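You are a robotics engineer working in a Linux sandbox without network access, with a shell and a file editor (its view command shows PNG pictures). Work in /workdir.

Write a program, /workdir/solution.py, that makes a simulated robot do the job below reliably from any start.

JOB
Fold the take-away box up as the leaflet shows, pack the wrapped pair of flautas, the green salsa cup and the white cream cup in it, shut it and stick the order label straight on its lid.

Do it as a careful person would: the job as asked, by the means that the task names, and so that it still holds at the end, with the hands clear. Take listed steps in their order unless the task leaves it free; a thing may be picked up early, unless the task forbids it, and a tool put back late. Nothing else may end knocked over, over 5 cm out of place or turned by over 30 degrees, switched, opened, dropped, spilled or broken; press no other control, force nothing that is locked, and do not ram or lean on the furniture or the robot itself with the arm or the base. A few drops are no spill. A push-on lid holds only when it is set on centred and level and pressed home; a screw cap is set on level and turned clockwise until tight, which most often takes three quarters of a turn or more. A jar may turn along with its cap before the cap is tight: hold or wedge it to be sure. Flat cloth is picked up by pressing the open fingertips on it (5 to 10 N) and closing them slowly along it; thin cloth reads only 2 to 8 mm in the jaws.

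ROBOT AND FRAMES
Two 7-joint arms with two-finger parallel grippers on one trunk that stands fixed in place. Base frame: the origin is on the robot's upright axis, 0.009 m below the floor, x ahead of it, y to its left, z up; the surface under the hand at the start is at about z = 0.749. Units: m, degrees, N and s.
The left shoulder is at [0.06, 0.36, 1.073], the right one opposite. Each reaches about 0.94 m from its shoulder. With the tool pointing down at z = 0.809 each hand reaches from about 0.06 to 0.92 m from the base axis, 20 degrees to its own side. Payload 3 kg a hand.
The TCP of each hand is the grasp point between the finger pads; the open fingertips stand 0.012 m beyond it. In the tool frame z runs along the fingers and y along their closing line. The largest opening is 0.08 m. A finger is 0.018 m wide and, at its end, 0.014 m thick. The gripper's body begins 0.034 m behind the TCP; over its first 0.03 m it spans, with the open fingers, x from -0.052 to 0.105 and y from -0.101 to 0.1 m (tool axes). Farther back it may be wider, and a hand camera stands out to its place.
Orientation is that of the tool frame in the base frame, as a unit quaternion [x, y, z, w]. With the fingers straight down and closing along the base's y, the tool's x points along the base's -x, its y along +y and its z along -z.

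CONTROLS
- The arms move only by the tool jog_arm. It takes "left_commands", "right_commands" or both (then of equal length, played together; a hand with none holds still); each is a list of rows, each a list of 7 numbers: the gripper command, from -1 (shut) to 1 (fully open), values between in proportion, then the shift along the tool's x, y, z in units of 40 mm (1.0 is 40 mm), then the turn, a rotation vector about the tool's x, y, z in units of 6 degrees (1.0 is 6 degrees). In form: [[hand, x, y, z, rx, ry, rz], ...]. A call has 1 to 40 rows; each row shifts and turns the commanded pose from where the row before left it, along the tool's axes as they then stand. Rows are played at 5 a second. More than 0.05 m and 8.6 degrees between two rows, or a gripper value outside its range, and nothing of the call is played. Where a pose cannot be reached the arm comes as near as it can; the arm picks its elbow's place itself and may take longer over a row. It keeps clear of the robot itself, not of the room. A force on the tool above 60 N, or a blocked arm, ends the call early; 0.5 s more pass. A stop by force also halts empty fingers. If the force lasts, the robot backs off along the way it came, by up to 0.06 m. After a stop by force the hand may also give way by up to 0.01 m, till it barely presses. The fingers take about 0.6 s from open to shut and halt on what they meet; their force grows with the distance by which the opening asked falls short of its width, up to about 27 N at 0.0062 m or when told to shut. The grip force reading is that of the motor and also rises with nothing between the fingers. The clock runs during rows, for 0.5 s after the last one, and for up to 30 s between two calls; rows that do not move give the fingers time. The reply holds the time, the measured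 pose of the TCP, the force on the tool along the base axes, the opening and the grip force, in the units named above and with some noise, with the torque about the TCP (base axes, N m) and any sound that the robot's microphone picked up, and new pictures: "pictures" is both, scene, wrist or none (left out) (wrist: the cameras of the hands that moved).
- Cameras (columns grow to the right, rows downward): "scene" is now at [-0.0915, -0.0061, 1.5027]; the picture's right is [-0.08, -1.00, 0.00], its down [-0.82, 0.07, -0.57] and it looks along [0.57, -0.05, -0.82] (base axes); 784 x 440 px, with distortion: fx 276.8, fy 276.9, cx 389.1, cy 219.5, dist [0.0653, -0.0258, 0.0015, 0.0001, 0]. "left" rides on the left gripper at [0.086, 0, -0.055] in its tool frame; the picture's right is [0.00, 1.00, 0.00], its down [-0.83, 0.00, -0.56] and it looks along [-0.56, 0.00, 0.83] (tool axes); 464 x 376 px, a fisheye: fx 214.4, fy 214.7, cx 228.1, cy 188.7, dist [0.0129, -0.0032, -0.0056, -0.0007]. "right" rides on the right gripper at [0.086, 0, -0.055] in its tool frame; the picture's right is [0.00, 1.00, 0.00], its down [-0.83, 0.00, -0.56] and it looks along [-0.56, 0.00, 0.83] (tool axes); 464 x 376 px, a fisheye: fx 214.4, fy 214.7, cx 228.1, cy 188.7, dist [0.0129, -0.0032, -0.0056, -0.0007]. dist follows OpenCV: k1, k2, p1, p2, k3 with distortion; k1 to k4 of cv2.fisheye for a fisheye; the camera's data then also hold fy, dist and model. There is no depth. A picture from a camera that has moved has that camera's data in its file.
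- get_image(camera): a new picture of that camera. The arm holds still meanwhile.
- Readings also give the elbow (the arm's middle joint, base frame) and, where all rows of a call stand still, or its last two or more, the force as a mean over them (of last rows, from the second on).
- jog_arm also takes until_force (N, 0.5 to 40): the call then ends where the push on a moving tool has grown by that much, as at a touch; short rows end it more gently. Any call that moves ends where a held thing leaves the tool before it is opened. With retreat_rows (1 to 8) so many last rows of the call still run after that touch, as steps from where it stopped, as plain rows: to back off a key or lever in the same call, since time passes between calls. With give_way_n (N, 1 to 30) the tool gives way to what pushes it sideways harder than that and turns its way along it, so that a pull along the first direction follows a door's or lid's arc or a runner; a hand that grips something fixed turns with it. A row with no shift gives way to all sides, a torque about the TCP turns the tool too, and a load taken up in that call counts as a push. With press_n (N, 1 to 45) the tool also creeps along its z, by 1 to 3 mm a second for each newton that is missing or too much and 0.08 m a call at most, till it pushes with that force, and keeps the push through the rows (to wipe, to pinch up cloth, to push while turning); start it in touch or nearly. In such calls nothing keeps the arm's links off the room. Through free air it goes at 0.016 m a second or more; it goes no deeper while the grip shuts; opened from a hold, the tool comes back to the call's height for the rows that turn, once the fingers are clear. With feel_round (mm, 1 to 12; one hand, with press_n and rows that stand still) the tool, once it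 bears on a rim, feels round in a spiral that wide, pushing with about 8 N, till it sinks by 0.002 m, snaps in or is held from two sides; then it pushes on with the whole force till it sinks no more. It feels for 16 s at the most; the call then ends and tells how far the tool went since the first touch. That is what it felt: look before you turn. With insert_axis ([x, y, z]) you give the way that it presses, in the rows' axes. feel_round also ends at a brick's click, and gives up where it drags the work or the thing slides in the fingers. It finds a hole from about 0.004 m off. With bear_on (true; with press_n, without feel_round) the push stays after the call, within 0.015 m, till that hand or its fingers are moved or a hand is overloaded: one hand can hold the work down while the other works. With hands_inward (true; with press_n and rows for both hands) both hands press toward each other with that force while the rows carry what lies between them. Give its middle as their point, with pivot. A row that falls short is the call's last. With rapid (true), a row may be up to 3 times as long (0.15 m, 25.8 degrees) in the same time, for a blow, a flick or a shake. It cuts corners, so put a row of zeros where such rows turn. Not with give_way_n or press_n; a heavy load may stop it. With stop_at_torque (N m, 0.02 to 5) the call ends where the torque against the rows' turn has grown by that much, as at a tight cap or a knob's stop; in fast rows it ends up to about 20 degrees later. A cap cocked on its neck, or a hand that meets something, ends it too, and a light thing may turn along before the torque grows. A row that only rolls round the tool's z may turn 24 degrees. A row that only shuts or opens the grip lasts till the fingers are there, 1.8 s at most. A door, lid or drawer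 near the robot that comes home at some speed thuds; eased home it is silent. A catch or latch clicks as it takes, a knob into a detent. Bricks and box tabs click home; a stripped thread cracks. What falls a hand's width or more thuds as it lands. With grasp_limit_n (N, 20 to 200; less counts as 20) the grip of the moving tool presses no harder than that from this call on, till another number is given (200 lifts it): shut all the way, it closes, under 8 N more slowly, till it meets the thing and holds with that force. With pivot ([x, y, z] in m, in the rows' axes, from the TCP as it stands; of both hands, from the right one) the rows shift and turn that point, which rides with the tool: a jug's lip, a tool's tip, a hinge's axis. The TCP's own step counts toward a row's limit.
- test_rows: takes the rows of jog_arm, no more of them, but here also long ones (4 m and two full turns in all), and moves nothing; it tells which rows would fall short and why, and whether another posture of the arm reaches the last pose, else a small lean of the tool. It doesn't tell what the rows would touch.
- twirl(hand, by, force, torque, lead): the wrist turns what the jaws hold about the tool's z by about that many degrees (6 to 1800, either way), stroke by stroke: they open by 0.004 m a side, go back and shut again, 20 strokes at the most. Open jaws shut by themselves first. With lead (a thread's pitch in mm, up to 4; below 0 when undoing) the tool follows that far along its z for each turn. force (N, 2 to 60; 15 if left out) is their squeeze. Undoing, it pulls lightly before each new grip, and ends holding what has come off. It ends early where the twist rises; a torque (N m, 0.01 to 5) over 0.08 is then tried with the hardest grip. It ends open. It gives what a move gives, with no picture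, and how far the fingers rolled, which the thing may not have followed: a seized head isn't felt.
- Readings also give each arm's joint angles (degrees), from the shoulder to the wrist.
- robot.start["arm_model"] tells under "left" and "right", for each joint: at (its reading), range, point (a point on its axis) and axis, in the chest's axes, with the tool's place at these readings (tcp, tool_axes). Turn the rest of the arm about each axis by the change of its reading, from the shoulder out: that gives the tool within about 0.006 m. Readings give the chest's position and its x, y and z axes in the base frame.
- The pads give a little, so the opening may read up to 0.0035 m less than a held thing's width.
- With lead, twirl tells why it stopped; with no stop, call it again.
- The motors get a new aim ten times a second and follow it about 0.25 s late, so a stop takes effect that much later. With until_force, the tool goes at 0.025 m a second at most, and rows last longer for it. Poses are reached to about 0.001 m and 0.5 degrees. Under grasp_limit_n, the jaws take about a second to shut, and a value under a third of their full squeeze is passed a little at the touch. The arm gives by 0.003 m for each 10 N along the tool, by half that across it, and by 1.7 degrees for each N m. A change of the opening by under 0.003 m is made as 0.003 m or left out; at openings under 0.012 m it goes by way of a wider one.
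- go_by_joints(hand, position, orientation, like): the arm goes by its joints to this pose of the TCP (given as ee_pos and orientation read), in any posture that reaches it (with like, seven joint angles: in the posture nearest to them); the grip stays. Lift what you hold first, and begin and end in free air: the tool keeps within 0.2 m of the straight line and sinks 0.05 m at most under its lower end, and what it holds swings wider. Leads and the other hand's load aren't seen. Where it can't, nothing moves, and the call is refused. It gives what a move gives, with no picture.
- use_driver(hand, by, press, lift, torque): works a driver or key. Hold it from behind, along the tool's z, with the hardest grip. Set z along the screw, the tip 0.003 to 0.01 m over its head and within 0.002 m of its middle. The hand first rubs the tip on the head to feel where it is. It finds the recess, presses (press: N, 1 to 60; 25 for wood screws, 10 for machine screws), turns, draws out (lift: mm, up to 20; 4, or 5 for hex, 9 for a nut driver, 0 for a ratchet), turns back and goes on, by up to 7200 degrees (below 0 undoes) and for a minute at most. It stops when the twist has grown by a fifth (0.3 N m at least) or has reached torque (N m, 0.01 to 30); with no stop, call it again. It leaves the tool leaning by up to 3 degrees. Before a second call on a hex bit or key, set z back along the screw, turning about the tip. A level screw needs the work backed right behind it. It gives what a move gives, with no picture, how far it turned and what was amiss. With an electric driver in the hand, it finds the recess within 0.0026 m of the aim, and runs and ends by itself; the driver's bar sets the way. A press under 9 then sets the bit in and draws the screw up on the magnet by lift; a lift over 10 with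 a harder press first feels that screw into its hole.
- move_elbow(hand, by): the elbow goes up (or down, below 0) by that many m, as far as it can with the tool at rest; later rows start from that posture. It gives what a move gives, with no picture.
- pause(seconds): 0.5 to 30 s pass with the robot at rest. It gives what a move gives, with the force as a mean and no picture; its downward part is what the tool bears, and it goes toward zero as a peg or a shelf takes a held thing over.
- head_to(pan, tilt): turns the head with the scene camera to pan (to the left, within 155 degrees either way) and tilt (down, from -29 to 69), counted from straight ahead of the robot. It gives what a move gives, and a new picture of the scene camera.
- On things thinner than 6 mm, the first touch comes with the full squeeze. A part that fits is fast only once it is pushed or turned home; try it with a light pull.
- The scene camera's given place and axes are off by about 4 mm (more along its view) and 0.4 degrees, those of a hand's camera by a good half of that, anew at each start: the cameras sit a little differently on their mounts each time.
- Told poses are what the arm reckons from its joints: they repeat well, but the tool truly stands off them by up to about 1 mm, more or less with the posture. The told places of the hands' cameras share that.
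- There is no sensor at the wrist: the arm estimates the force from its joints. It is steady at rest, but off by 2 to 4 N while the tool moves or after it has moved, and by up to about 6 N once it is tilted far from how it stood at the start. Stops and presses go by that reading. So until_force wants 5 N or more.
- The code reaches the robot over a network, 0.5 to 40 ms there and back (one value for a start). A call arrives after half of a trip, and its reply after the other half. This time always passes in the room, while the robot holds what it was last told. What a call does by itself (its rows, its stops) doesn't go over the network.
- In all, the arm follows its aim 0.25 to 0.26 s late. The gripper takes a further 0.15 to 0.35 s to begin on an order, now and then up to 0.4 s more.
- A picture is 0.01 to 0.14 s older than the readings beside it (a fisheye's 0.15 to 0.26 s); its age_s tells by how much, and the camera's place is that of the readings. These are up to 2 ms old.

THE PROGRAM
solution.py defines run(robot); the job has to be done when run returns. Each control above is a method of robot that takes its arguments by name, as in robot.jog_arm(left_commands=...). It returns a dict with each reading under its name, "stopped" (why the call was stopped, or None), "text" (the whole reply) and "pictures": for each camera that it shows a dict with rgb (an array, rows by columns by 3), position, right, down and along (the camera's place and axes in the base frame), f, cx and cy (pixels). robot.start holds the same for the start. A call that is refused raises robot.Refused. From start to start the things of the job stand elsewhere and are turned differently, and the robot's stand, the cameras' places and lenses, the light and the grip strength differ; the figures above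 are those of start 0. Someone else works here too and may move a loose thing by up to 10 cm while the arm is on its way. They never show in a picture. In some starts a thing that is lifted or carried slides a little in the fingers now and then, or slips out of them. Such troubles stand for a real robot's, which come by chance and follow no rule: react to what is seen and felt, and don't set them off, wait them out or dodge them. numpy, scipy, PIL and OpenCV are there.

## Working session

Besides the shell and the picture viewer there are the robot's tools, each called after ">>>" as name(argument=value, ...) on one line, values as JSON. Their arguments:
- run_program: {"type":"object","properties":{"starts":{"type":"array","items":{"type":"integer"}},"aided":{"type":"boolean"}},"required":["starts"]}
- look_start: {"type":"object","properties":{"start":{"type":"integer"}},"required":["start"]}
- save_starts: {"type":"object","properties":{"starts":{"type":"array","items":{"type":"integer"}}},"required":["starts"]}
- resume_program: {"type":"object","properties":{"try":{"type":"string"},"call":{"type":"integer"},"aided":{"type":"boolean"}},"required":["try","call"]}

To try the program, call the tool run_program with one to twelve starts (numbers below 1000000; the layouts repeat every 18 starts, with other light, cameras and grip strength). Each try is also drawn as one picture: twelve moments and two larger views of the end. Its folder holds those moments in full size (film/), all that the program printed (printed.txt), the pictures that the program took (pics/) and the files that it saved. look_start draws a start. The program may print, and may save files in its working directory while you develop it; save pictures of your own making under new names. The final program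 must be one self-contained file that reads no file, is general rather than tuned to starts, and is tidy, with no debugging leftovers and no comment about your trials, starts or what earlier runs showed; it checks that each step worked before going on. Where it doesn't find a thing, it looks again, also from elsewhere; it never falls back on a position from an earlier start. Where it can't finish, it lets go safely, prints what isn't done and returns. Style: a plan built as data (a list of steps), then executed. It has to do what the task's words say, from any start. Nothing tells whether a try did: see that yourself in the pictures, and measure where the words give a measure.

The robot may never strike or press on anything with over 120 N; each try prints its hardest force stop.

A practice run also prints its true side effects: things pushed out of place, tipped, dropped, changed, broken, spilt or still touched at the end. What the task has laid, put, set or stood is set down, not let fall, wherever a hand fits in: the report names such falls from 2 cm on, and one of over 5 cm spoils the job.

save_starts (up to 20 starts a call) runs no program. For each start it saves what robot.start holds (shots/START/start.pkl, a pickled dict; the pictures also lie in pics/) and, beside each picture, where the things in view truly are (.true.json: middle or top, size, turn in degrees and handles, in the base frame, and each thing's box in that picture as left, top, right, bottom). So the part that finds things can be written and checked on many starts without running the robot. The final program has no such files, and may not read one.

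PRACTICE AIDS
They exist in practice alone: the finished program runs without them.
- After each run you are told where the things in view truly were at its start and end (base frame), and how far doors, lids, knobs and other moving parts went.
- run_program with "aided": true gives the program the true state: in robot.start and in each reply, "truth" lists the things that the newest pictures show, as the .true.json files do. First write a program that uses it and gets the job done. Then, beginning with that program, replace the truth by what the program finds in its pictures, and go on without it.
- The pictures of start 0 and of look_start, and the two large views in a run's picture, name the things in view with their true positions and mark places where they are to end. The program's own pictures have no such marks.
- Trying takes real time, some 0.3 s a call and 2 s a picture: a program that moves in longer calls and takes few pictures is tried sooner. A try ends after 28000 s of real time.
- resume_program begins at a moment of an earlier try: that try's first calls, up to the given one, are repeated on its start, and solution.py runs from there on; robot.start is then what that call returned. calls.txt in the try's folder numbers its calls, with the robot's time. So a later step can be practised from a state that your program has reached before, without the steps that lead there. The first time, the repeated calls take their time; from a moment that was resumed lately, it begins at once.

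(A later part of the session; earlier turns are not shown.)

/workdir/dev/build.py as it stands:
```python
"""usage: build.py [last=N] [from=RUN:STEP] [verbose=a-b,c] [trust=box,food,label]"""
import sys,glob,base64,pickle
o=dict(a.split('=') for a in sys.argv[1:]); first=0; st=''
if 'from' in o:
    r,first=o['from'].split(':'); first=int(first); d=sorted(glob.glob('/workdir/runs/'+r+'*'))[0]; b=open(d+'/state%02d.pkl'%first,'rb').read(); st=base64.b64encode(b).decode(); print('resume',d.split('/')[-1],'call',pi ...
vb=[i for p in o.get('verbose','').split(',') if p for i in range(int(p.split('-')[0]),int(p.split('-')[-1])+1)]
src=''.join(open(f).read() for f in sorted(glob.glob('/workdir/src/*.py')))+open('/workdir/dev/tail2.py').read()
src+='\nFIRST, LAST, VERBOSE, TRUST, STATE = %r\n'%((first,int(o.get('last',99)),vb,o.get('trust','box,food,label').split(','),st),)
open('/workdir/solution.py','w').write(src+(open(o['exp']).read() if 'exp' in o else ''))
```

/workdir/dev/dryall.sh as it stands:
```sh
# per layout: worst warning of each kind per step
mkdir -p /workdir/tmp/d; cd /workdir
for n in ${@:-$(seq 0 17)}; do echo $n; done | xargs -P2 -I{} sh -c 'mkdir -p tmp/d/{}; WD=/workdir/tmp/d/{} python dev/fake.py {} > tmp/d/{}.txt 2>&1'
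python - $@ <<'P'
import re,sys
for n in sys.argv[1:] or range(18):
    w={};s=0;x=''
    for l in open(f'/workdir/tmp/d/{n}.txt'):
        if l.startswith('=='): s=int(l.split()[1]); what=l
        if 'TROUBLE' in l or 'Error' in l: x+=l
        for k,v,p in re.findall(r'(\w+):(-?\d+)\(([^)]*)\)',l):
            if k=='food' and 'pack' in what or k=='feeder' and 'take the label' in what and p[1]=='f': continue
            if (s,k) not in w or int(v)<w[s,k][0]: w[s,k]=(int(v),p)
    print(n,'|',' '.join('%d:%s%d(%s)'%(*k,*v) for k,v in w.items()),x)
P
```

```bash
cd /workdir; python dev/build.py trust= && sh dev/dryall.sh 2>&1 | tail -5; python dev/build.py trust=; cat dev/sum.sh
```

```text
13 | 7:joint1(r5) 7:arms6(w5/w5) 7:IK-17() 8:arms0(w5/w5) 35:table-7(rbody) 
14 | 7:feeder8(rw7) 
15 | 35:table-8(rbody) 
16 |  
17 |  
# short summary of the last N runs: steps reached, troubles, odd replies
for d in $(ls -d /workdir/runs/* | tail -${1:-1}); do echo "#### $(basename $d)"; awk '/^==/{s=$2; w=$0} /TROUBLE|FAILED|stopped|short|thud|crack|Error|reach|clear|cup D/{if($1!="==" && $0 !~ /TOUCH|left the tool/) {sub(/hand out of reach, approached as far as the arm can/,"SHORT"); print s":"substr($0,1,190)}} END{if($1!="END")print w; else print $0}' $d/log.txt | tr -s ' '; done
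```

>>> run_program(starts=[20,24,34,26,57,63,60,29,36,37,40,41], aided=true)

```text
start 20: the program ran to its end; ended at 705 s after 468 calls; force stops 0; side effects: none; picture: runs/118_start20/film.png
truly, at the start (base frame, m): take-away box middle [0.484, -0.249, 0.751], turned -120.0 degrees; wrapped pair of flautas middle [0.453, 0.158, 0.77], turned 64.0 degrees; take-away box inside top [0.487, -0.251, 0.753], turned -120.0 degrees; green salsa cup middle [0.526, 0.074, 0.769], turned 64.0 degrees; white cream cup middle [0.563, 0.151, 0.769], turned 64.0 degrees; order label middle [0.526, -0.589, 0.825], turned -68.0 degrees; pink prep board middle [0.506, 0.132, 0.754], turned 64.0 degrees; take-away box left inner wall middle [0.585, -0.077, 0.751], turned to 0.0 degrees (shut 90.0, open 0.0); take-away box left front ear middle [0.467, -0.097, 0.751], turned to -0.0 degrees (shut 90.0, open 0.0); take-away box left wall top middle [0.568, -0.107, 0.751], turned to 0.0 degrees (shut 90.0, open 0.0); take-away box right outer wall middle [0.418, -0.361, 0.751], turned to 0.0 degrees (shut 90.0, open 0.0); take-away box back wall middle [0.564, -0.296, 0.751], turned to -0.0 degrees (shut 90.0, open 0.0); take-away box right back ear middle [0.501, -0.401, 0.751], turned to 0.0 degrees (shut 90.0, open 0.0); take-away box left outer wall middle [0.55, -0.137, 0.751], turned to 0.0 degrees (shut 90.0, open 0.0); take-away box right wall top middle [0.4, -0.391, 0.751], turned to 0.0 degrees (shut 90.0, open 0.0); take-away box front wall middle [0.404, -0.202, 0.751], turned to 0.0 degrees (shut 90.0, open 0.0)
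truly, at the end (base frame, m): order label middle [0.445, -0.165, 0.814], turned -91.0 degrees; take-away box right wall top middle [0.444, -0.223, 0.814], turned to 89.6 degrees (shut 90.0, open 0.0); take-away box lid middle [0.446, -0.128, 0.812], turned to 91.5 degrees (shut 90.0, open 0.0); take-away box left wall top middle [0.446, -0.033, 0.815], turned to 88.6 degrees (shut 90.0, open 0.0); take-away box back wall middle [0.506, -0.129, 0.783], turned to 90.7 degrees (shut 90.0, open 0.0); take-away box right outer wall middle [0.444, -0.227, 0.783], turned to 89.6 degrees (shut 90.0, open 0.0); take-away box right lid wing middle [0.445, -0.215, 0.789], turned to 89.1 degrees (shut 90.0, open 0.0); take-away box right inner wall middle [0.444, -0.219, 0.783], turned to 89.7 degrees (shut 90.0, open 0.0); take-away box left lid wing middle [0.447, -0.041, 0.789], turned to 89.1 degrees (shut 90.0, open 0.0); take-away box left inner wall middle [0.446, -0.037, 0.784], turned to 90.7 degrees (shut 90.0, open 0.0); take-away box left outer wall middle [0.446, -0.029, 0.783], turned to 89.6 degrees (shut 90.0, open 0.0); take-away box tuck flap middle [0.386, -0.127, 0.782], turned to 88.1 degrees (shut 90.0, open 0.0); take-away box front wall middle [0.383, -0.127, 0.783], turned to 89.4 degrees (shut 90.0, open 0.0); pink prep board middle [0.507, 0.132, 0.754], turned 64.0 degrees; label feeder middle [0.55, -0.578, 0.787], turned -67.0 degrees; box leaflet middle [0.913, -0.268, 0.883], turned -96.0 degrees
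truly, parts that move: take-away box left inner wall turns from 90 (shut) to 0 (open) degrees: 0 at the start, 0 to 112.7 on the way, 90.7 at the end; take-away box left front ear turns from 90 (shut) to 0 (open) degrees: -0 at the start, -0 to 138.3 on the way, 89.5 at the end; take-away box left wall top turns from 90 (shut) to 0 (open) degrees: 0 at the start, 0 to 98.8 on the way, 88.6 at the end; take-away box right outer wall turns from 90 (shut) to 0 (open) degrees: 0 at the start, -0.2 to 91 on the way, 89.6 at the end; take-away box back wall turns from 90 (shut) to 0 (open) degrees: -0 at the start, -0 to 134.4 on the way, 90.7 at the end; take-away box right back ear turns from 90 (shut) to 0 (open) degrees: 0 at the start, 0 to 130.8 on the way, 89.5 at the end; take-away box left outer wall turns from 90 (shut) to 0 (open) degrees: 0 at the start, -1.4 to 90.5 on the way, 89.6 at the end; take-away box right wall top turns from 90 (shut) to 0 (open) degrees: 0 at the start, 0 to 99.1 on the way, 89.6 at the end

start 24: the program ran to its end; ended at 514 s after 356 calls; force stops 0; side effects: order salsa broken; order box front is still touched; order salsa was dropped, not set down; green salsa cup was let fall 10 cm into its place; picture: runs/118_start24/film.png
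truly, at the start (base frame, m): take-away box middle [0.438, -0.119, 0.732], turned -45.0 degrees; wrapped pair of flautas middle [0.424, 0.421, 0.753], turned -25.0 degrees; take-away box inside top [0.44, -0.116, 0.734], turned -45.0 degrees; green salsa cup middle [0.351, 0.355, 0.752], turned -25.0 degrees; white cream cup middle [0.421, 0.323, 0.752], turned -25.0 degrees; order label middle [0.381, -0.426, 0.806], turned -105.0 degrees; take-away box right back ear middle [0.589, -0.139, 0.732], turned to 0.0 degrees (shut 90.0, open 0.0); take-away box right lid wing middle [0.646, -0.064, 0.732], turned to 0.0 degrees (shut 90.0, open 0.0); take-away box right wall top middle [0.555, -0.234, 0.732], turned to 0.0 degrees (shut 90.0, open 0.0); take-away box right outer wall middle [0.53, -0.21, 0.732], turned to 0.0 degrees (shut 90.0, open 0.0); take-away box right inner wall middle [0.58, -0.258, 0.732], turned to 0.0 degrees (shut 90.0, open 0.0); box leaflet middle [0.855, -0.06, 0.864], turned -82.0 degrees; take-away box back wall middle [0.503, -0.052, 0.732], turned to -0.0 degrees (shut 90.0, open 0.0); take-away box lid middle [0.567, 0.013, 0.732], turned to 0.0 degrees (shut 90.0, open 0.0); pink prep board middle [0.402, 0.374, 0.735], turned -25.0 degrees; striped tortilla cloth middle [0.652, 0.457, 0.749], its own corners [[0.755, 0.413, 0.735], [0.709, 0.497, 0.738], [0.602, 0.433, 0.739], [0.689, 0.45, 0.753]], 19% lying open
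truly, at the end (base frame, m): take-away box middle [0.436, -0.018, 0.732], turned -91.0 degrees; wrapped pair of flautas middle [0.471, -0.021, 0.747], turned -91.0 degrees; take-away box inside top [0.44, -0.018, 0.734], turned -91.0 degrees; green salsa cup middle [0.418, 0.006, 0.746], turned 2.0 degrees; white cream cup middle [0.421, 0.323, 0.752], turned -25.0 degrees; order label middle [0.381, -0.426, 0.806], turned -105.0 degrees; take-away box front wall middle [0.374, -0.018, 0.764], turned to 90.0 degrees (shut 90.0, open 0.0); take-away box left wall top middle [0.437, 0.077, 0.796], turned to 83.9 degrees (shut 90.0, open 0.0); take-away box left inner wall middle [0.437, 0.073, 0.765], turned to 95.4 degrees (shut 90.0, open 0.0); take-away box left front ear middle [0.403, 0.077, 0.763], turned to 89.5 degrees (shut 90.0, open 0.0); take-away box back wall middle [0.498, -0.019, 0.764], turned to 89.6 degrees (shut 90.0, open 0.0); take-away box left outer wall middle [0.437, 0.08, 0.764], turned to 89.6 degrees (shut 90.0, open 0.0); take-away box right inner wall middle [0.435, -0.11, 0.765], turned to 95.5 degrees (shut 90.0, open 0.0); take-away box right wall top middle [0.435, -0.114, 0.796], turned to 83.8 degrees (shut 90.0, open 0.0); take-away box right outer wall middle [0.435, -0.117, 0.764], turned to 89.6 degrees (shut 90.0, open 0.0); take-away box lid middle [0.548, -0.019, 0.829], turned to -56.0 degrees (shut 90.0, open 0.0)
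truly, parts that move: take-away box right back ear turns from 90 (shut) to 0 (open) degrees: 0 at the start, 0 to 129.5 on the way, 89.5 at the end; take-away box right lid wing turns from 90 (shut) to 0 (open) degrees: 0 at the start, -0.3 to 146 on the way, 81.5 at the end; take-away box right wall top turns from 90 (shut) to 0 (open) degrees: 0 at the start, -0.1 to 99.2 on the way, 83.8 at the end; take-away box right outer wall turns from 90 (shut) to 0 (open) degrees: 0 at the start, -0.1 to 91 on the way, 89.6 at the end; take-away box right inner wall turns from 90 (shut) to 0 (open) degrees: 0 at the start, -0.1 to 107.5 on the way, 95.5 at the end; take-away box back wall turns from 90 (shut) to 0 (open) degrees: -0 at the start, -0 to 133.9 on the way, 89.6 at the end; take-away box lid turns from 90 (shut) to 0 (open) degrees: 0 at the start, -99.7 to 3.7 on the way, -56 at the end; take-away box right front ear turns from 90 (shut) to 0 (open) degrees: -0 at the start, -0 to 141.4 on the way, 89.5 at the end
Trying to pack the salsa cup: the salsa cup is not in the box
Trying to pack the salsa cup: a finger landed beside the salsa cup
Trying to pack the salsa cup: a finger landed beside the salsa cup
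Trying to pack the salsa cup: a finger landed beside the salsa cup

start 34: the program ran to its end; ended at 677 s after 451 calls; force stops 0; side effects: none; picture: runs/118_start34/film.png
truly, at the start (base frame, m): take-away box middle [0.429, -0.102, 0.738], turned -96.0 degrees; wrapped pair of flautas middle [0.469, 0.309, 0.757], turned -12.0 degrees; take-away box inside top [0.433, -0.103, 0.739], turned -96.0 degrees; green salsa cup middle [0.41, 0.23, 0.758], turned -12.0 degrees; white cream cup middle [0.49, 0.213, 0.758], turned -12.0 degrees; order label middle [0.426, -0.557, 0.811], turned -72.0 degrees; striped tortilla cloth middle [0.695, 0.37, 0.754], its own corners [[0.8, 0.332, 0.74], [0.75, 0.413, 0.743], [0.646, 0.344, 0.744], [0.732, 0.366, 0.759]], 19% lying open; pink prep board middle [0.458, 0.258, 0.74], turned -12.0 degrees; take-away box right back ear middle [0.507, -0.234, 0.738], turned to 0.0 degrees (shut 90.0, open 0.0); take-away box right outer wall middle [0.415, -0.232, 0.738], turned to 0.0 degrees (shut 90.0, open 0.0); take-away box right wall top middle [0.412, -0.266, 0.738], turned to 0.0 degrees (shut 90.0, open 0.0); take-away box right lid wing middle [0.602, -0.232, 0.738], turned to 0.0 degrees (shut 90.0, open 0.0); take-away box right inner wall middle [0.408, -0.3, 0.738], turned to 0.0 degrees (shut 90.0, open 0.0); take-away box back wall middle [0.522, -0.112, 0.738], turned to -0.0 degrees (shut 90.0, open 0.0); take-away box lid middle [0.613, -0.122, 0.738], turned to -0.0 degrees (shut 90.0, open 0.0); take-away box right front ear middle [0.325, -0.214, 0.738], turned to -0.0 degrees (shut 90.0, open 0.0)
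truly, at the end (base frame, m): order label middle [0.445, -0.058, 0.8], turned -91.0 degrees; take-away box right wall top middle [0.444, -0.118, 0.801], turned to 86.9 degrees (shut 90.0, open 0.0); take-away box lid middle [0.446, -0.023, 0.798], turned to 91.5 degrees (shut 90.0, open 0.0); take-away box left wall top middle [0.445, 0.072, 0.801], turned to 87.4 degrees (shut 90.0, open 0.0); take-away box back wall middle [0.506, -0.023, 0.769], turned to 90.7 degrees (shut 90.0, open 0.0); take-away box right outer wall middle [0.444, -0.121, 0.77], turned to 89.6 degrees (shut 90.0, open 0.0); take-away box right lid wing middle [0.445, -0.11, 0.775], turned to 89.1 degrees (shut 90.0, open 0.0); take-away box right inner wall middle [0.444, -0.114, 0.77], turned to 92.4 degrees (shut 90.0, open 0.0); take-away box left inner wall middle [0.445, 0.069, 0.77], turned to 92.0 degrees (shut 90.0, open 0.0); take-away box left outer wall middle [0.445, 0.076, 0.77], turned to 89.6 degrees (shut 90.0, open 0.0); take-away box tuck flap middle [0.386, -0.023, 0.768], turned to 88.1 degrees (shut 90.0, open 0.0); take-away box front wall middle [0.383, -0.022, 0.769], turned to 89.4 degrees (shut 90.0, open 0.0); pink prep board middle [0.458, 0.258, 0.74], turned -12.0 degrees; label feeder middle [0.451, -0.549, 0.774], turned -72.0 degrees; box leaflet middle [0.892, -0.057, 0.869], turned -93.0 degrees; striped tortilla cloth middle [0.695, 0.37, 0.754], its own corners [[0.8, 0.332, 0.74], [0.75, 0.413, 0.743], [0.646, 0.344, 0.744], [0.732, 0.366, 0.759]], 19% lying open
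truly, parts that move: take-away box right back ear turns from 90 (shut) to 0 (open) degrees: 0 at the start, 0 to 132.5 on the way, 89.5 at the end; take-away box right outer wall turns from 90 (shut) to 0 (open) degrees: 0 at the start, 0 to 90.7 on the way, 89.6 at the end; take-away box right wall top turns from 90 (shut) to 0 (open) degrees: 0 at the start, 0 to 99.2 on the way, 86.9 at the end; take-away box right lid wing turns from 90 (shut) to 0 (open) degrees: 0 at the start, 0 to 145 on the way, 89.1 at the end; take-away box right inner wall turns from 90 (shut) to 0 (open) degrees: 0 at the start, 0 to 114.4 on the way, 92.4 at the end; take-away box back wall turns from 90 (shut) to 0 (open) degrees: -0 at the start, -0 to 136.4 on the way, 90.7 at the end; take-away box lid turns from 90 (shut) to 0 (open) degrees: -0 at the start, -100.4 to 91.5 on the way, 91.5 at the end; take-away box right front ear turns from 90 (shut) to 0 (open) degrees: -0 at the start, -0 to 141.5 on the way, 89.5 at the end

start 26: the program ran to its end; ended at 668 s after 446 calls; force stops 0; side effects: none; picture: runs/118_start26/film.png
truly, at the start (base frame, m): take-away box middle [0.448, -0.156, 0.75], turned -39.0 degrees; wrapped pair of flautas middle [0.579, 0.287, 0.77], turned -91.0 degrees; take-away box inside top [0.45, -0.153, 0.752], turned -39.0 degrees; green salsa cup middle [0.479, 0.327, 0.769], turned -91.0 degrees; white cream cup middle [0.479, 0.25, 0.769], turned -91.0 degrees; order label middle [0.404, -0.467, 0.824], turned -87.0 degrees; take-away box right back ear middle [0.601, -0.161, 0.75], turned to 0.0 degrees (shut 90.0, open 0.0); take-away box right wall top middle [0.577, -0.259, 0.75], turned to 0.0 degrees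 (shut 90.0, open 0.0); take-away box right outer wall middle [0.55, -0.238, 0.75], turned to 0.0 degrees (shut 90.0, open 0.0); take-away box right inner wall middle [0.604, -0.281, 0.75], turned to 0.0 degrees (shut 90.0, open 0.0); take-away box right lid wing middle [0.65, -0.08, 0.75], turned to 0.0 degrees (shut 90.0, open 0.0); take-away box right front ear middle [0.486, -0.304, 0.75], turned to -0.0 degrees (shut 90.0, open 0.0); take-away box back wall middle [0.506, -0.084, 0.75], turned to -0.0 degrees (shut 90.0, open 0.0); take-away box lid middle [0.563, -0.012, 0.75], turned to 0.0 degrees (shut 90.0, open 0.0); take-away box front wall middle [0.39, -0.229, 0.75], turned to 0.0 degrees (shut 90.0, open 0.0); box leaflet middle [0.877, -0.166, 0.882], turned -100.0 degrees
truly, at the end (base frame, m): order label middle [0.447, -0.012, 0.813], turned -90.0 degrees; take-away box right wall top middle [0.445, -0.071, 0.814], turned to 86.0 degrees (shut 90.0, open 0.0); take-away box lid middle [0.446, 0.024, 0.811], turned to 91.5 degrees (shut 90.0, open 0.0); take-away box left wall top middle [0.445, 0.119, 0.814], turned to 85.2 degrees (shut 90.0, open 0.0); take-away box back wall middle [0.506, 0.024, 0.782], turned to 90.7 degrees (shut 90.0, open 0.0); take-away box right outer wall middle [0.445, -0.074, 0.782], turned to 89.6 degrees (shut 90.0, open 0.0); take-away box right lid wing middle [0.446, -0.063, 0.788], turned to 89.1 degrees (shut 90.0, open 0.0); take-away box right inner wall middle [0.445, -0.067, 0.783], turned to 93.3 degrees (shut 90.0, open 0.0); take-away box left inner wall middle [0.445, 0.116, 0.783], turned to 94.2 degrees (shut 90.0, open 0.0); take-away box left outer wall middle [0.445, 0.123, 0.782], turned to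 89.6 degrees (shut 90.0, open 0.0); take-away box tuck flap middle [0.386, 0.024, 0.781], turned to 88.1 degrees (shut 90.0, open 0.0); take-away box front wall middle [0.383, 0.024, 0.782], turned to 89.4 degrees (shut 90.0, open 0.0); pink prep board middle [0.522, 0.288, 0.753], turned -91.0 degrees; label feeder middle [0.43, -0.466, 0.786], turned -87.0 degrees; box leaflet middle [0.877, -0.166, 0.882], turned -100.0 degrees
truly, parts that move: take-away box right back ear turns from 90 (shut) to 0 (open) degrees: 0 at the start, 0 to 131.1 on the way, 89.5 at the end; take-away box right wall top turns from 90 (shut) to 0 (open) degrees: 0 at the start, 0 to 98.7 on the way, 86 at the end; take-away box right outer wall turns from 90 (shut) to 0 (open) degrees: 0 at the start, 0 to 90.9 on the way, 89.6 at the end; take-away box right inner wall turns from 90 (shut) to 0 (open) degrees: 0 at the start, 0 to 114.8 on the way, 93.3 at the end; take-away box right lid wing turns from 90 (shut) to 0 (open) degrees: 0 at the start, 0 to 144.5 on the way, 89.1 at the end; take-away box right front ear turns from 90 (shut) to 0 (open) degrees: -0 at the start, -0 to 140 on the way, 89.5 at the end; take-away box back wall turns from 90 (shut) to 0 (open) degrees: -0 at the start, -0 to 135.1 on the way, 90.7 at the end; take-away box lid turns from 90 (shut) to 0 (open) degrees: 0 at the start, -101.1 to 91.5 on the way, 91.5 at the end

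start 57: the program ran to its end; ended at 688 s after 459 calls; force stops 0; side effects: none; picture: runs/118_start57/film.png
truly, at the start (base frame, m): take-away box middle [0.405, -0.004, 0.738], turned -112.0 degrees; wrapped pair of flautas middle [0.313, 0.335, 0.758], turned 85.0 degrees; take-away box inside top [0.408, -0.006, 0.74], turned -112.0 degrees; green salsa cup middle [0.408, 0.286, 0.757], turned 85.0 degrees; white cream cup middle [0.415, 0.367, 0.757], turned 85.0 degrees; order label middle [0.51, -0.446, 0.812], turned -47.0 degrees; take-away box right lid wing middle [0.535, -0.176, 0.738], turned to 0.0 degrees (shut 90.0, open 0.0); take-away box lid middle [0.576, -0.073, 0.738], turned to -0.0 degrees (shut 90.0, open 0.0); take-away box tuck flap middle [0.657, -0.106, 0.738], turned to -0.0 degrees (shut 90.0, open 0.0); take-away box right back ear middle [0.444, -0.152, 0.738], turned to 0.0 degrees (shut 90.0, open 0.0); take-away box back wall middle [0.491, -0.039, 0.738], turned to -0.0 degrees (shut 90.0, open 0.0); take-away box left lid wing middle [0.618, 0.029, 0.738], turned to 0.0 degrees (shut 90.0, open 0.0); striped tortilla cloth middle [0.578, 0.501, 0.755], its own corners [[0.688, 0.477, 0.741], [0.628, 0.551, 0.743], [0.534, 0.468, 0.744], [0.616, 0.501, 0.759]], 19% lying open; pink prep board middle [0.37, 0.33, 0.741], turned 85.0 degrees; take-away box right outer wall middle [0.356, -0.125, 0.738], turned to 0.0 degrees (shut 90.0, open 0.0); label feeder middle [0.529, -0.428, 0.774], turned -47.0 degrees
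truly, at the end (base frame, m): order label middle [0.448, -0.019, 0.801], turned -90.0 degrees; take-away box right wall top middle [0.448, -0.082, 0.801], turned to 90.3 degrees (shut 90.0, open 0.0); take-away box lid middle [0.448, 0.013, 0.799], turned to 91.5 degrees (shut 90.0, open 0.0); take-away box left wall top middle [0.447, 0.109, 0.801], turned to 89.2 degrees (shut 90.0, open 0.0); take-away box back wall middle [0.508, 0.014, 0.77], turned to 90.7 degrees (shut 90.0, open 0.0); take-away box right outer wall middle [0.448, -0.085, 0.77], turned to 89.6 degrees (shut 90.0, open 0.0); take-away box right lid wing middle [0.448, -0.074, 0.775], turned to 89.0 degrees (shut 90.0, open 0.0); take-away box right inner wall middle [0.448, -0.078, 0.77], turned to 89.0 degrees (shut 90.0, open 0.0); take-away box left inner wall middle [0.447, 0.105, 0.77], turned to 90.1 degrees (shut 90.0, open 0.0); take-away box left outer wall middle [0.447, 0.112, 0.77], turned to 89.6 degrees (shut 90.0, open 0.0); take-away box tuck flap middle [0.389, 0.013, 0.768], turned to 88.1 degrees (shut 90.0, open 0.0); take-away box front wall middle [0.385, 0.013, 0.769], turned to 89.3 degrees (shut 90.0, open 0.0); label feeder middle [0.529, -0.428, 0.774], turned -47.0 degrees; box leaflet middle [0.871, 0.044, 0.869], turned -70.0 degrees; pink prep board middle [0.37, 0.33, 0.741], turned 85.0 degrees
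truly, parts that move: take-away box right lid wing turns from 90 (shut) to 0 (open) degrees: 0 at the start, 0 to 143.5 on the way, 89 at the end; take-away box lid turns from 90 (shut) to 0 (open) degrees: -0 at the start, -98.9 to 91.5 on the way, 91.5 at the end; take-away box tuck flap turns from 90 (shut) to 0 (open) degrees: -0 at the start, -0 to 124.3 on the way, 88.1 at the end; take-away box right back ear turns from 90 (shut) to 0 (open) degrees: 0 at the start, 0 to 132.2 on the way, 89.5 at the end; take-away box back wall turns from 90 (shut) to 0 (open) degrees: -0 at the start, -0 to 134.7 on the way, 90.7 at the end; take-away box left lid wing turns from 90 (shut) to 0 (open) degrees: 0 at the start, -4.1 to 145.8 on the way, 89.1 at the end; take-away box right outer wall turns from 90 (shut) to 0 (open) degrees: 0 at the start, 0 to 91 on the way, 89.6 at the end; take-away box left inner wall turns from 90 (shut) to 0 (open) degrees: 0 at the start, 0 to 111.5 on the way, 90.1 at the end

start 63: the program ran to its end; ended at 690 s after 459 calls; force stops 0; side effects: none; picture: runs/118_start63/film.png
truly, at the start (base frame, m): take-away box middle [0.531, 0.013, 0.749], turned -56.0 degrees; wrapped pair of flautas middle [0.447, 0.337, 0.768], turned 107.0 degrees; take-away box inside top [0.534, 0.015, 0.75], turned -56.0 degrees; green salsa cup middle [0.552, 0.327, 0.767], turned 107.0 degrees; white cream cup middle [0.53, 0.402, 0.767], turned 107.0 degrees; order label middle [0.5, -0.428, 0.822], turned -59.0 degrees; take-away box right inner wall middle [0.641, -0.153, 0.749], turned to 0.0 degrees (shut 90.0, open 0.0); take-away box right wall top middle [0.622, -0.124, 0.749], turned to 0.0 degrees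 (shut 90.0, open 0.0); take-away box right outer wall middle [0.603, -0.095, 0.749], turned to 0.0 degrees (shut 90.0, open 0.0); take-away box right front ear middle [0.522, -0.139, 0.749], turned to -0.0 degrees (shut 90.0, open 0.0); pink prep board middle [0.501, 0.353, 0.751], turned 107.0 degrees; take-away box left lid wing middle [0.624, 0.208, 0.749], turned to 0.0 degrees (shut 90.0, open 0.0); take-away box right back ear middle [0.675, -0.038, 0.749], turned to 0.0 degrees (shut 90.0, open 0.0); box leaflet middle [0.896, -0.093, 0.88], turned -101.0 degrees; take-away box left back ear middle [0.54, 0.166, 0.749], turned to 0.0 degrees (shut 90.0, open 0.0); label feeder middle [0.523, -0.415, 0.785], turned -59.0 degrees
truly, at the end (base frame, m): order label middle [0.444, 0.009, 0.811], turned -90.0 degrees; take-away box right wall top middle [0.444, -0.051, 0.812], turned to 83.4 degrees (shut 90.0, open 0.0); take-away box lid middle [0.444, 0.044, 0.809], turned to 91.5 degrees (shut 90.0, open 0.0); take-away box left wall top middle [0.443, 0.139, 0.812], turned to 88.9 degrees (shut 90.0, open 0.0); take-away box back wall middle [0.505, 0.045, 0.78], turned to 90.7 degrees (shut 90.0, open 0.0); take-away box right outer wall middle [0.444, -0.054, 0.781], turned to 89.6 degrees (shut 90.0, open 0.0); take-away box right lid wing middle [0.445, -0.043, 0.786], turned to 89.1 degrees (shut 90.0, open 0.0); take-away box right inner wall middle [0.444, -0.047, 0.782], turned to 95.9 degrees (shut 90.0, open 0.0); take-away box left inner wall middle [0.443, 0.136, 0.781], turned to 90.5 degrees (shut 90.0, open 0.0); take-away box left outer wall middle [0.443, 0.143, 0.781], turned to 89.6 degrees (shut 90.0, open 0.0); take-away box tuck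 flap middle [0.385, 0.044, 0.779], turned to 88.1 degrees (shut 90.0, open 0.0); take-away box front wall middle [0.382, 0.044, 0.78], turned to 89.4 degrees (shut 90.0, open 0.0); label feeder middle [0.523, -0.415, 0.785], turned -59.0 degrees; pink prep board middle [0.503, 0.353, 0.751], turned 106.0 degrees; box leaflet middle [0.896, -0.093, 0.88], turned -101.0 degrees
truly, parts that move: take-away box right inner wall turns from 90 (shut) to 0 (open) degrees: 0 at the start, 0 to 110.2 on the way, 95.9 at the end; take-away box right wall top turns from 90 (shut) to 0 (open) degrees: 0 at the start, 0 to 98.9 on the way, 83.4 at the end; take-away box right outer wall turns from 90 (shut) to 0 (open) degrees: 0 at the start, 0 to 90.8 on the way, 89.6 at the end; take-away box right front ear turns from 90 (shut) to 0 (open) degrees: -0 at the start, -0 to 138.7 on the way, 89.5 at the end; take-away box left lid wing turns from 90 (shut) to 0 (open) degrees: 0 at the start, -4.2 to 146.2 on the way, 89.1 at the end; take-away box right back ear turns from 90 (shut) to 0 (open) degrees: 0 at the start, 0 to 130.9 on the way, 89.6 at the end; take-away box left back ear turns from 90 (shut) to 0 (open) degrees: 0 at the start, 0 to 136.3 on the way, 89.5 at the end; take-away box left inner wall turns from 90 (shut) to 0 (open) degrees: 0 at the start, 0 to 109.6 on the way, 90.5 at the end

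start 60: the program ran to its end; ended at 722 s after 482 calls; force stops 0; side effects: none; picture: runs/118_start60/film.png
truly, at the start (base frame, m): take-away box middle [0.438, -0.119, 0.732], turned -45.0 degrees; wrapped pair of flautas middle [0.424, 0.421, 0.753], turned -25.0 degrees; take-away box inside top [0.44, -0.116, 0.734], turned -45.0 degrees; green salsa cup middle [0.351, 0.355, 0.752], turned -25.0 degrees; white cream cup middle [0.421, 0.323, 0.752], turned -25.0 degrees; order label middle [0.381, -0.426, 0.806], turned -105.0 degrees; take-away box right back ear middle [0.589, -0.139, 0.732], turned to 0.0 degrees (shut 90.0, open 0.0); take-away box right inner wall middle [0.58, -0.258, 0.732], turned to 0.0 degrees (shut 90.0, open 0.0); take-away box right wall top middle [0.555, -0.234, 0.732], turned to 0.0 degrees (shut 90.0, open 0.0); take-away box right lid wing middle [0.646, -0.064, 0.732], turned to 0.0 degrees (shut 90.0, open 0.0); take-away box right outer wall middle [0.53, -0.21, 0.732], turned to 0.0 degrees (shut 90.0, open 0.0); box leaflet middle [0.855, -0.06, 0.864], turned -82.0 degrees; striped tortilla cloth middle [0.652, 0.457, 0.749], its own corners [[0.755, 0.413, 0.735], [0.709, 0.497, 0.738], [0.602, 0.433, 0.739], [0.689, 0.45, 0.753]], 19% lying open; pink prep board middle [0.402, 0.374, 0.735], turned -25.0 degrees; take-away box back wall middle [0.503, -0.052, 0.732], turned to -0.0 degrees (shut 90.0, open 0.0); take-away box right front ear middle [0.461, -0.27, 0.732], turned to -0.0 degrees (shut 90.0, open 0.0)
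truly, at the end (base frame, m): order label middle [0.433, 0.034, 0.795], turned -91.0 degrees; take-away box right wall top middle [0.432, -0.025, 0.796], turned to 89.1 degrees (shut 90.0, open 0.0); take-away box lid middle [0.433, 0.07, 0.793], turned to 91.5 degrees (shut 90.0, open 0.0); take-away box left wall top middle [0.432, 0.166, 0.796], turned to 89.2 degrees (shut 90.0, open 0.0); take-away box back wall middle [0.493, 0.07, 0.764], turned to 90.7 degrees (shut 90.0, open 0.0); take-away box right outer wall middle [0.432, -0.028, 0.764], turned to 89.6 degrees (shut 90.0, open 0.0); take-away box right lid wing middle [0.432, -0.017, 0.77], turned to 89.1 degrees (shut 90.0, open 0.0); take-away box right inner wall middle [0.432, -0.021, 0.765], turned to 90.2 degrees (shut 90.0, open 0.0); take-away box left inner wall middle [0.432, 0.162, 0.765], turned to 90.1 degrees (shut 90.0, open 0.0); take-away box left outer wall middle [0.432, 0.169, 0.764], turned to 89.6 degrees (shut 90.0, open 0.0); take-away box tuck flap middle [0.373, 0.07, 0.763], turned to 88.1 degrees (shut 90.0, open 0.0); take-away box front wall middle [0.37, 0.07, 0.764], turned to 89.4 degrees (shut 90.0, open 0.0); label feeder middle [0.406, -0.433, 0.768], turned -105.0 degrees; pink prep board middle [0.402, 0.374, 0.735], turned -25.0 degrees; box leaflet middle [0.855, -0.06, 0.864], turned -82.0 degrees; striped tortilla cloth middle [0.652, 0.457, 0.749], its own corners [[0.755, 0.413, 0.735], [0.709, 0.497, 0.738], [0.602, 0.433, 0.739], [0.689, 0.45, 0.753]], 19% lying open
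truly, parts that move: take-away box right back ear turns from 90 (shut) to 0 (open) degrees: 0 at the start, 0 to 127.1 on the way, 89.5 at the end; take-away box right inner wall turns from 90 (shut) to 0 (open) degrees: 0 at the start, 0 to 109.5 on the way, 90.2 at the end; take-away box right wall top turns from 90 (shut) to 0 (open) degrees: 0 at the start, 0 to 99.2 on the way, 89.1 at the end; take-away box right lid wing turns from 90 (shut) to 0 (open) degrees: 0 at the start, -0.3 to 145.6 on the way, 89.1 at the end; take-away box right outer wall turns from 90 (shut) to 0 (open) degrees: 0 at the start, -0.1 to 91 on the way, 89.6 at the end; take-away box back wall turns from 90 (shut) to 0 (open) degrees: -0 at the start, -0 to 134.1 on the way, 90.7 at the end; take-away box right front ear turns from 90 (shut) to 0 (open) degrees: -0 at the start, -0 to 141.5 on the way, 89.5 at the end; take-away box front wall turns from 90 (shut) to 0 (open) degrees: 0 at the start, -13.2 to 89.5 on the way, 89.4 at the end
Trying to pack the flautas: the flautas are not in the fingers

start 29: the program ran to its end; ended at 680 s after 454 calls; force stops 0; side effects: none; picture: runs/118_start29/film.png
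truly, at the start (base frame, m): take-away box middle [0.479, 0.01, 0.746], turned -138.0 degrees; wrapped pair of flautas middle [0.494, 0.356, 0.766], turned -100.0 degrees; take-away box inside top [0.482, 0.007, 0.748], turned -138.0 degrees; green salsa cup middle [0.403, 0.411, 0.766], turned -100.0 degrees; white cream cup middle [0.39, 0.335, 0.766], turned -100.0 degrees; order label middle [0.518, -0.478, 0.82], turned -58.0 degrees; take-away box back wall middle [0.542, -0.059, 0.746], turned to -0.0 degrees (shut 90.0, open 0.0); take-away box right back ear middle [0.45, -0.14, 0.746], turned to 0.0 degrees (shut 90.0, open 0.0); take-away box lid middle [0.603, -0.127, 0.746], turned to 0.0 degrees (shut 90.0, open 0.0); pink prep board middle [0.438, 0.366, 0.749], turned -100.0 degrees; take-away box right lid wing middle [0.521, -0.202, 0.746], turned to 0.0 degrees (shut 90.0, open 0.0); take-away box right outer wall middle [0.383, -0.077, 0.746], turned to 0.0 degrees (shut 90.0, open 0.0); take-away box right wall top middle [0.357, -0.1, 0.746], turned to 0.0 degrees (shut 90.0, open 0.0); take-away box left back ear middle [0.632, 0.024, 0.746], turned to 0.0 degrees (shut 90.0, open 0.0); take-away box left lid wing middle [0.685, -0.054, 0.746], turned to 0.0 degrees (shut 90.0, open 0.0); take-away box tuck flap middle [0.661, -0.192, 0.746], turned to -0.0 degrees (shut 90.0, open 0.0)
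truly, at the end (base frame, m): order label middle [0.448, -0.057, 0.809], turned -91.0 degrees; take-away box right wall top middle [0.445, -0.118, 0.809], turned to 87.8 degrees (shut 90.0, open 0.0); take-away box lid middle [0.446, -0.023, 0.807], turned to 91.5 degrees (shut 90.0, open 0.0); take-away box left wall top middle [0.446, 0.072, 0.809], turned to 88.6 degrees (shut 90.0, open 0.0); take-away box back wall middle [0.507, -0.023, 0.778], turned to 90.7 degrees (shut 90.0, open 0.0); take-away box right outer wall middle [0.445, -0.122, 0.778], turned to 89.6 degrees (shut 90.0, open 0.0); take-away box right lid wing middle [0.446, -0.11, 0.783], turned to 89.1 degrees (shut 90.0, open 0.0); take-away box right inner wall middle [0.445, -0.114, 0.778], turned to 91.6 degrees (shut 90.0, open 0.0); take-away box left inner wall middle [0.446, 0.068, 0.778], turned to 90.8 degrees (shut 90.0, open 0.0); take-away box left outer wall middle [0.446, 0.076, 0.778], turned to 89.6 degrees (shut 90.0, open 0.0); take-away box tuck flap middle [0.387, -0.023, 0.776], turned to 88.1 degrees (shut 90.0, open 0.0); take-away box front wall middle [0.384, -0.023, 0.777], turned to 89.4 degrees (shut 90.0, open 0.0); label feeder middle [0.54, -0.463, 0.782], turned -58.0 degrees; pink prep board middle [0.438, 0.366, 0.749], turned -100.0 degrees
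truly, parts that move: take-away box back wall turns from 90 (shut) to 0 (open) degrees: -0 at the start, -0 to 134.8 on the way, 90.7 at the end; take-away box right back ear turns from 90 (shut) to 0 (open) degrees: 0 at the start, 0 to 133.6 on the way, 89.5 at the end; take-away box lid turns from 90 (shut) to 0 (open) degrees: 0 at the start, -100.3 to 91.5 on the way, 91.5 at the end; take-away box right lid wing turns from 90 (shut) to 0 (open) degrees: 0 at the start, 0 to 146.2 on the way, 89.1 at the end; take-away box right outer wall turns from 90 (shut) to 0 (open) degrees: 0 at the start, 0 to 90.7 on the way, 89.6 at the end; take-away box right wall top turns from 90 (shut) to 0 (open) degrees: 0 at the start, 0 to 99.3 on the way, 87.8 at the end; take-away box left back ear turns from 90 (shut) to 0 (open) degrees: 0 at the start, -0.1 to 143 on the way, 89.5 at the end; take-away box left lid wing turns from 90 (shut) to 0 (open) degrees: 0 at the start, -4.8 to 145.8 on the way, 89.1 at the end

start 36: the program ran to its end; ended at 470 s after 318 calls; force stops 0; side effects: none; picture: runs/118_start36/film.png
truly, at the start (base frame, m): take-away box middle [0.387, -0.082, 0.75], turned -80.0 degrees; wrapped pair of flautas middle [0.486, 0.282, 0.77], turned -81.0 degrees; take-away box inside top [0.391, -0.081, 0.752], turned -80.0 degrees; green salsa cup middle [0.379, 0.308, 0.769], turned -81.0 degrees; white cream cup middle [0.393, 0.223, 0.769], turned -81.0 degrees; order label middle [0.407, -0.47, 0.824], turned -85.0 degrees; pink prep board middle [0.428, 0.272, 0.753], turned -81.0 degrees; take-away box right lid wing middle [0.588, -0.159, 0.75], turned to 0.0 degrees (shut 90.0, open 0.0); box leaflet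 middle [0.822, -0.069, 0.881], turned -96.0 degrees; take-away box right back ear middle [0.498, -0.187, 0.75], turned to 0.0 degrees (shut 90.0, open 0.0); take-away box left inner wall middle [0.353, 0.115, 0.75], turned to 0.0 degrees (shut 90.0, open 0.0); striped tortilla cloth middle [0.624, 0.428, 0.767], its own corners [[0.728, 0.387, 0.753], [0.68, 0.469, 0.755], [0.574, 0.402, 0.756], [0.661, 0.422, 0.771]], 19% lying open; take-away box lid middle [0.568, -0.051, 0.75], turned to -0.0 degrees (shut 90.0, open 0.0); take-away box left back ear middle [0.456, 0.054, 0.75], turned to 0.0 degrees (shut 90.0, open 0.0); take-away box left wall top middle [0.359, 0.081, 0.75], turned to 0.0 degrees (shut 90.0, open 0.0); take-away box tuck flap middle [0.655, -0.036, 0.75], turned to -0.0 degrees (shut 90.0, open 0.0)
truly, at the end (base frame, m): take-away box middle [0.415, -0.048, 0.75], turned -89.0 degrees; wrapped pair of flautas middle [0.488, 0.283, 0.77], turned -80.0 degrees; take-away box inside top [0.419, -0.048, 0.752], turned -89.0 degrees; green salsa cup middle [0.379, 0.308, 0.769], turned -81.0 degrees; white cream cup middle [0.393, 0.223, 0.769], turned -81.0 degrees; order label middle [0.407, -0.47, 0.824], turned -85.0 degrees; take-away box front wall middle [0.353, -0.048, 0.781], turned to 89.5 degrees (shut 90.0, open 0.0); take-away box left wall top middle [0.414, 0.048, 0.814], turned to 80.3 degrees (shut 90.0, open 0.0); take-away box right wall top middle [0.416, -0.143, 0.814], turned to 79.7 degrees (shut 90.0, open 0.0); take-away box back wall middle [0.476, -0.047, 0.782], turned to 89.6 degrees (shut 90.0, open 0.0); take-away box left inner wall middle [0.414, 0.044, 0.783], turned to 99.0 degrees (shut 90.0, open 0.0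); take-away box right inner wall middle [0.416, -0.139, 0.783], turned to 99.5 degrees (shut 90.0, open 0.0); take-away box right front ear middle [0.381, -0.143, 0.781], turned to 89.5 degrees (shut 90.0, open 0.0); take-away box left outer wall middle [0.414, 0.051, 0.782], turned to 89.6 degrees (shut 90.0, open 0.0); take-away box right outer wall middle [0.416, -0.146, 0.782], turned to 89.6 degrees (shut 90.0, open 0.0); take-away box lid middle [0.528, -0.047, 0.845], turned to -57.8 degrees (shut 90.0, open 0.0)
truly, parts that move: take-away box right lid wing turns from 90 (shut) to 0 (open) degrees: 0 at the start, 0 to 146.3 on the way, 81.7 at the end; take-away box right back ear turns from 90 (shut) to 0 (open) degrees: 0 at the start, 0 to 129.3 on the way, 89.5 at the end; take-away box left inner wall turns from 90 (shut) to 0 (open) degrees: 0 at the start, 0 to 112.8 on the way, 99 at the end; take-away box lid turns from 90 (shut) to 0 (open) degrees: -0 at the start, -99.1 to 3.7 on the way, -57.8 at the end; take-away box left back ear turns from 90 (shut) to 0 (open) degrees: 0 at the start, -0.1 to 136.8 on the way, 89.5 at the end; take-away box left wall top turns from 90 (shut) to 0 (open) degrees: 0 at the start, 0 to 99.4 on the way, 80.3 at the end; take-away box tuck flap turns from 90 (shut) to 0 (open) degrees: -0 at the start, -0 to 124.3 on the way, 69.1 at the end; take-away box right inner wall turns from 90 (shut) to 0 (open) degrees: 0 at the start, 0 to 114.8 on the way, 99.5 at the end
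Trying to pack the flautas: the flautas are not in the fingers
Trying to pack the flautas: the flautas are not in the fingers
Trying to pack the flautas: the flautas are not in the fingers
Trying to pack the flautas: the flautas are not in the fingers

start 37: the program ran to its end; ended at 677 s after 445 calls; force stops 0; side effects: none; picture: runs/118_start37/film.png
truly, at the start (base frame, m): take-away box middle [0.5, -0.256, 0.743], turned -62.0 degrees; wrapped pair of flautas middle [0.57, 0.17, 0.762], turned -91.0 degrees; take-away box inside top [0.504, -0.255, 0.744], turned -62.0 degrees; green salsa cup middle [0.477, 0.214, 0.762], turned -91.0 degrees; white cream cup middle [0.475, 0.13, 0.762], turned -91.0 degrees; order label middle [0.431, -0.565, 0.817], turned -98.0 degrees; pink prep board middle [0.516, 0.171, 0.745], turned -91.0 degrees; take-away box left inner wall middle [0.408, -0.08, 0.743], turned to 0.0 degrees (shut 90.0, open 0.0); take-away box left back ear middle [0.525, -0.105, 0.743], turned to 0.0 degrees (shut 90.0, open 0.0); take-away box front wall middle [0.418, -0.3, 0.743], turned to 0.0 degrees (shut 90.0, open 0.0); take-away box left wall top middle [0.424, -0.11, 0.743], turned to 0.0 degrees (shut 90.0, open 0.0); take-away box right front ear middle [0.476, -0.407, 0.743], turned to -0.0 degrees (shut 90.0, open 0.0); take-away box left lid wing middle [0.613, -0.073, 0.743], turned to 0.0 degrees (shut 90.0, open 0.0); take-away box left outer wall middle [0.44, -0.141, 0.743], turned to 0.0 degrees (shut 90.0, open 0.0); take-away box right outer wall middle [0.561, -0.372, 0.743], turned to 0.0 degrees (shut 90.0, open 0.0); take-away box right wall top middle [0.577, -0.402, 0.743],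 turned to 0.0 degrees (shut 90.0, open 0.0)
truly, at the end (base frame, m): order label middle [0.452, -0.088, 0.805], turned -91.0 degrees; take-away box right wall top middle [0.449, -0.147, 0.806], turned to 87.7 degrees (shut 90.0, open 0.0); take-away box lid middle [0.452, -0.052, 0.804], turned to 91.5 degrees (shut 90.0, open 0.0); take-away box left wall top middle [0.452, 0.043, 0.806], turned to 88.1 degrees (shut 90.0, open 0.0); take-away box back wall middle [0.512, -0.053, 0.775], turned to 90.7 degrees (shut 90.0, open 0.0); take-away box right outer wall middle [0.449, -0.15, 0.775], turned to 89.6 degrees (shut 90.0, open 0.0); take-away box right lid wing middle [0.45, -0.139, 0.78], turned to 89.1 degrees (shut 90.0, open 0.0); take-away box right inner wall middle [0.449, -0.143, 0.775], turned to 91.6 degrees (shut 90.0, open 0.0); take-away box left inner wall middle [0.452, 0.04, 0.775], turned to 91.2 degrees (shut 90.0, open 0.0); take-away box left outer wall middle [0.452, 0.047, 0.775], turned to 89.6 degrees (shut 90.0, open 0.0); take-away box tuck flap middle [0.392, -0.051, 0.773], turned to 88.1 degrees (shut 90.0, open 0.0); take-away box front wall middle [0.389, -0.051, 0.774], turned to 89.4 degrees (shut 90.0, open 0.0); pink prep board middle [0.516, 0.171, 0.745], turned -91.0 degrees; label feeder middle [0.456, -0.568, 0.779], turned -98.0 degrees
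truly, parts that move: take-away box left inner wall turns from 90 (shut) to 0 (open) degrees: 0 at the start, 0 to 113.1 on the way, 91.2 at the end; take-away box left back ear turns from 90 (shut) to 0 (open) degrees: 0 at the start, -0.1 to 137.3 on the way, 89.5 at the end; take-away box front wall turns from 90 (shut) to 0 (open) degrees: 0 at the start, -13.6 to 89.8 on the way, 89.4 at the end; take-away box left wall top turns from 90 (shut) to 0 (open) degrees: 0 at the start, 0 to 99.3 on the way, 88.1 at the end; take-away box right front ear turns from 90 (shut) to 0 (open) degrees: -0 at the start, -0 to 140.3 on the way, 89.5 at the end; take-away box left lid wing turns from 90 (shut) to 0 (open) degrees: 0 at the start, -4.1 to 145.8 on the way, 89.1 at the end; take-away box left outer wall turns from 90 (shut) to 0 (open) degrees: 0 at the start, -0.5 to 90.4 on the way, 89.6 at the end; take-away box right outer wall turns from 90 (shut) to 0 (open) degrees: 0 at the start, -0.1 to 90.8 on the way, 89.6 at the end

start 40: the program ran to its end; ended at 659 s after 440 calls; force stops 0; side effects: none; picture: runs/118_start40/film.png
truly, at the start (base frame, m): take-away box middle [0.425, -0.015, 0.746], turned -76.0 degrees; wrapped pair of flautas middle [0.558, 0.384, 0.766], turned -82.0 degrees; take-away box inside top [0.429, -0.014, 0.747], turned -76.0 degrees; green salsa cup middle [0.46, 0.411, 0.765], turned -82.0 degrees; white cream cup middle [0.471, 0.332, 0.765], turned -82.0 degrees; order label middle [0.485, -0.372, 0.819], turned -89.0 degrees; pink prep board middle [0.505, 0.377, 0.748], turned -82.0 degrees; take-away box right back ear middle [0.543, -0.112, 0.746], turned to 0.0 degrees (shut 90.0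, open 0.0); take-away box right outer wall middle [0.456, -0.142, 0.746], turned to 0.0 degrees (shut 90.0, open 0.0); take-away box right wall top middle [0.465, -0.175, 0.746], turned to 0.0 degrees (shut 90.0, open 0.0); take-away box right inner wall middle [0.473, -0.209, 0.746], turned to 0.0 degrees (shut 90.0, open 0.0); take-away box right lid wing middle [0.632, -0.078, 0.746], turned to 0.0 degrees (shut 90.0, open 0.0); take-away box back wall middle [0.516, 0.007, 0.746], turned to -0.0 degrees (shut 90.0, open 0.0); striped tortilla cloth middle [0.731, 0.521, 0.762], its own corners [[0.833, 0.476, 0.748], [0.788, 0.56, 0.751], [0.68, 0.497, 0.752], [0.768, 0.514, 0.767]], 19% lying open; take-away box lid middle [0.604, 0.029, 0.746], turned to -0.0 degrees (shut 90.0, open 0.0); take-away box right front ear middle [0.365, -0.156, 0.746], turned to -0.0 degrees (shut 90.0, open 0.0)
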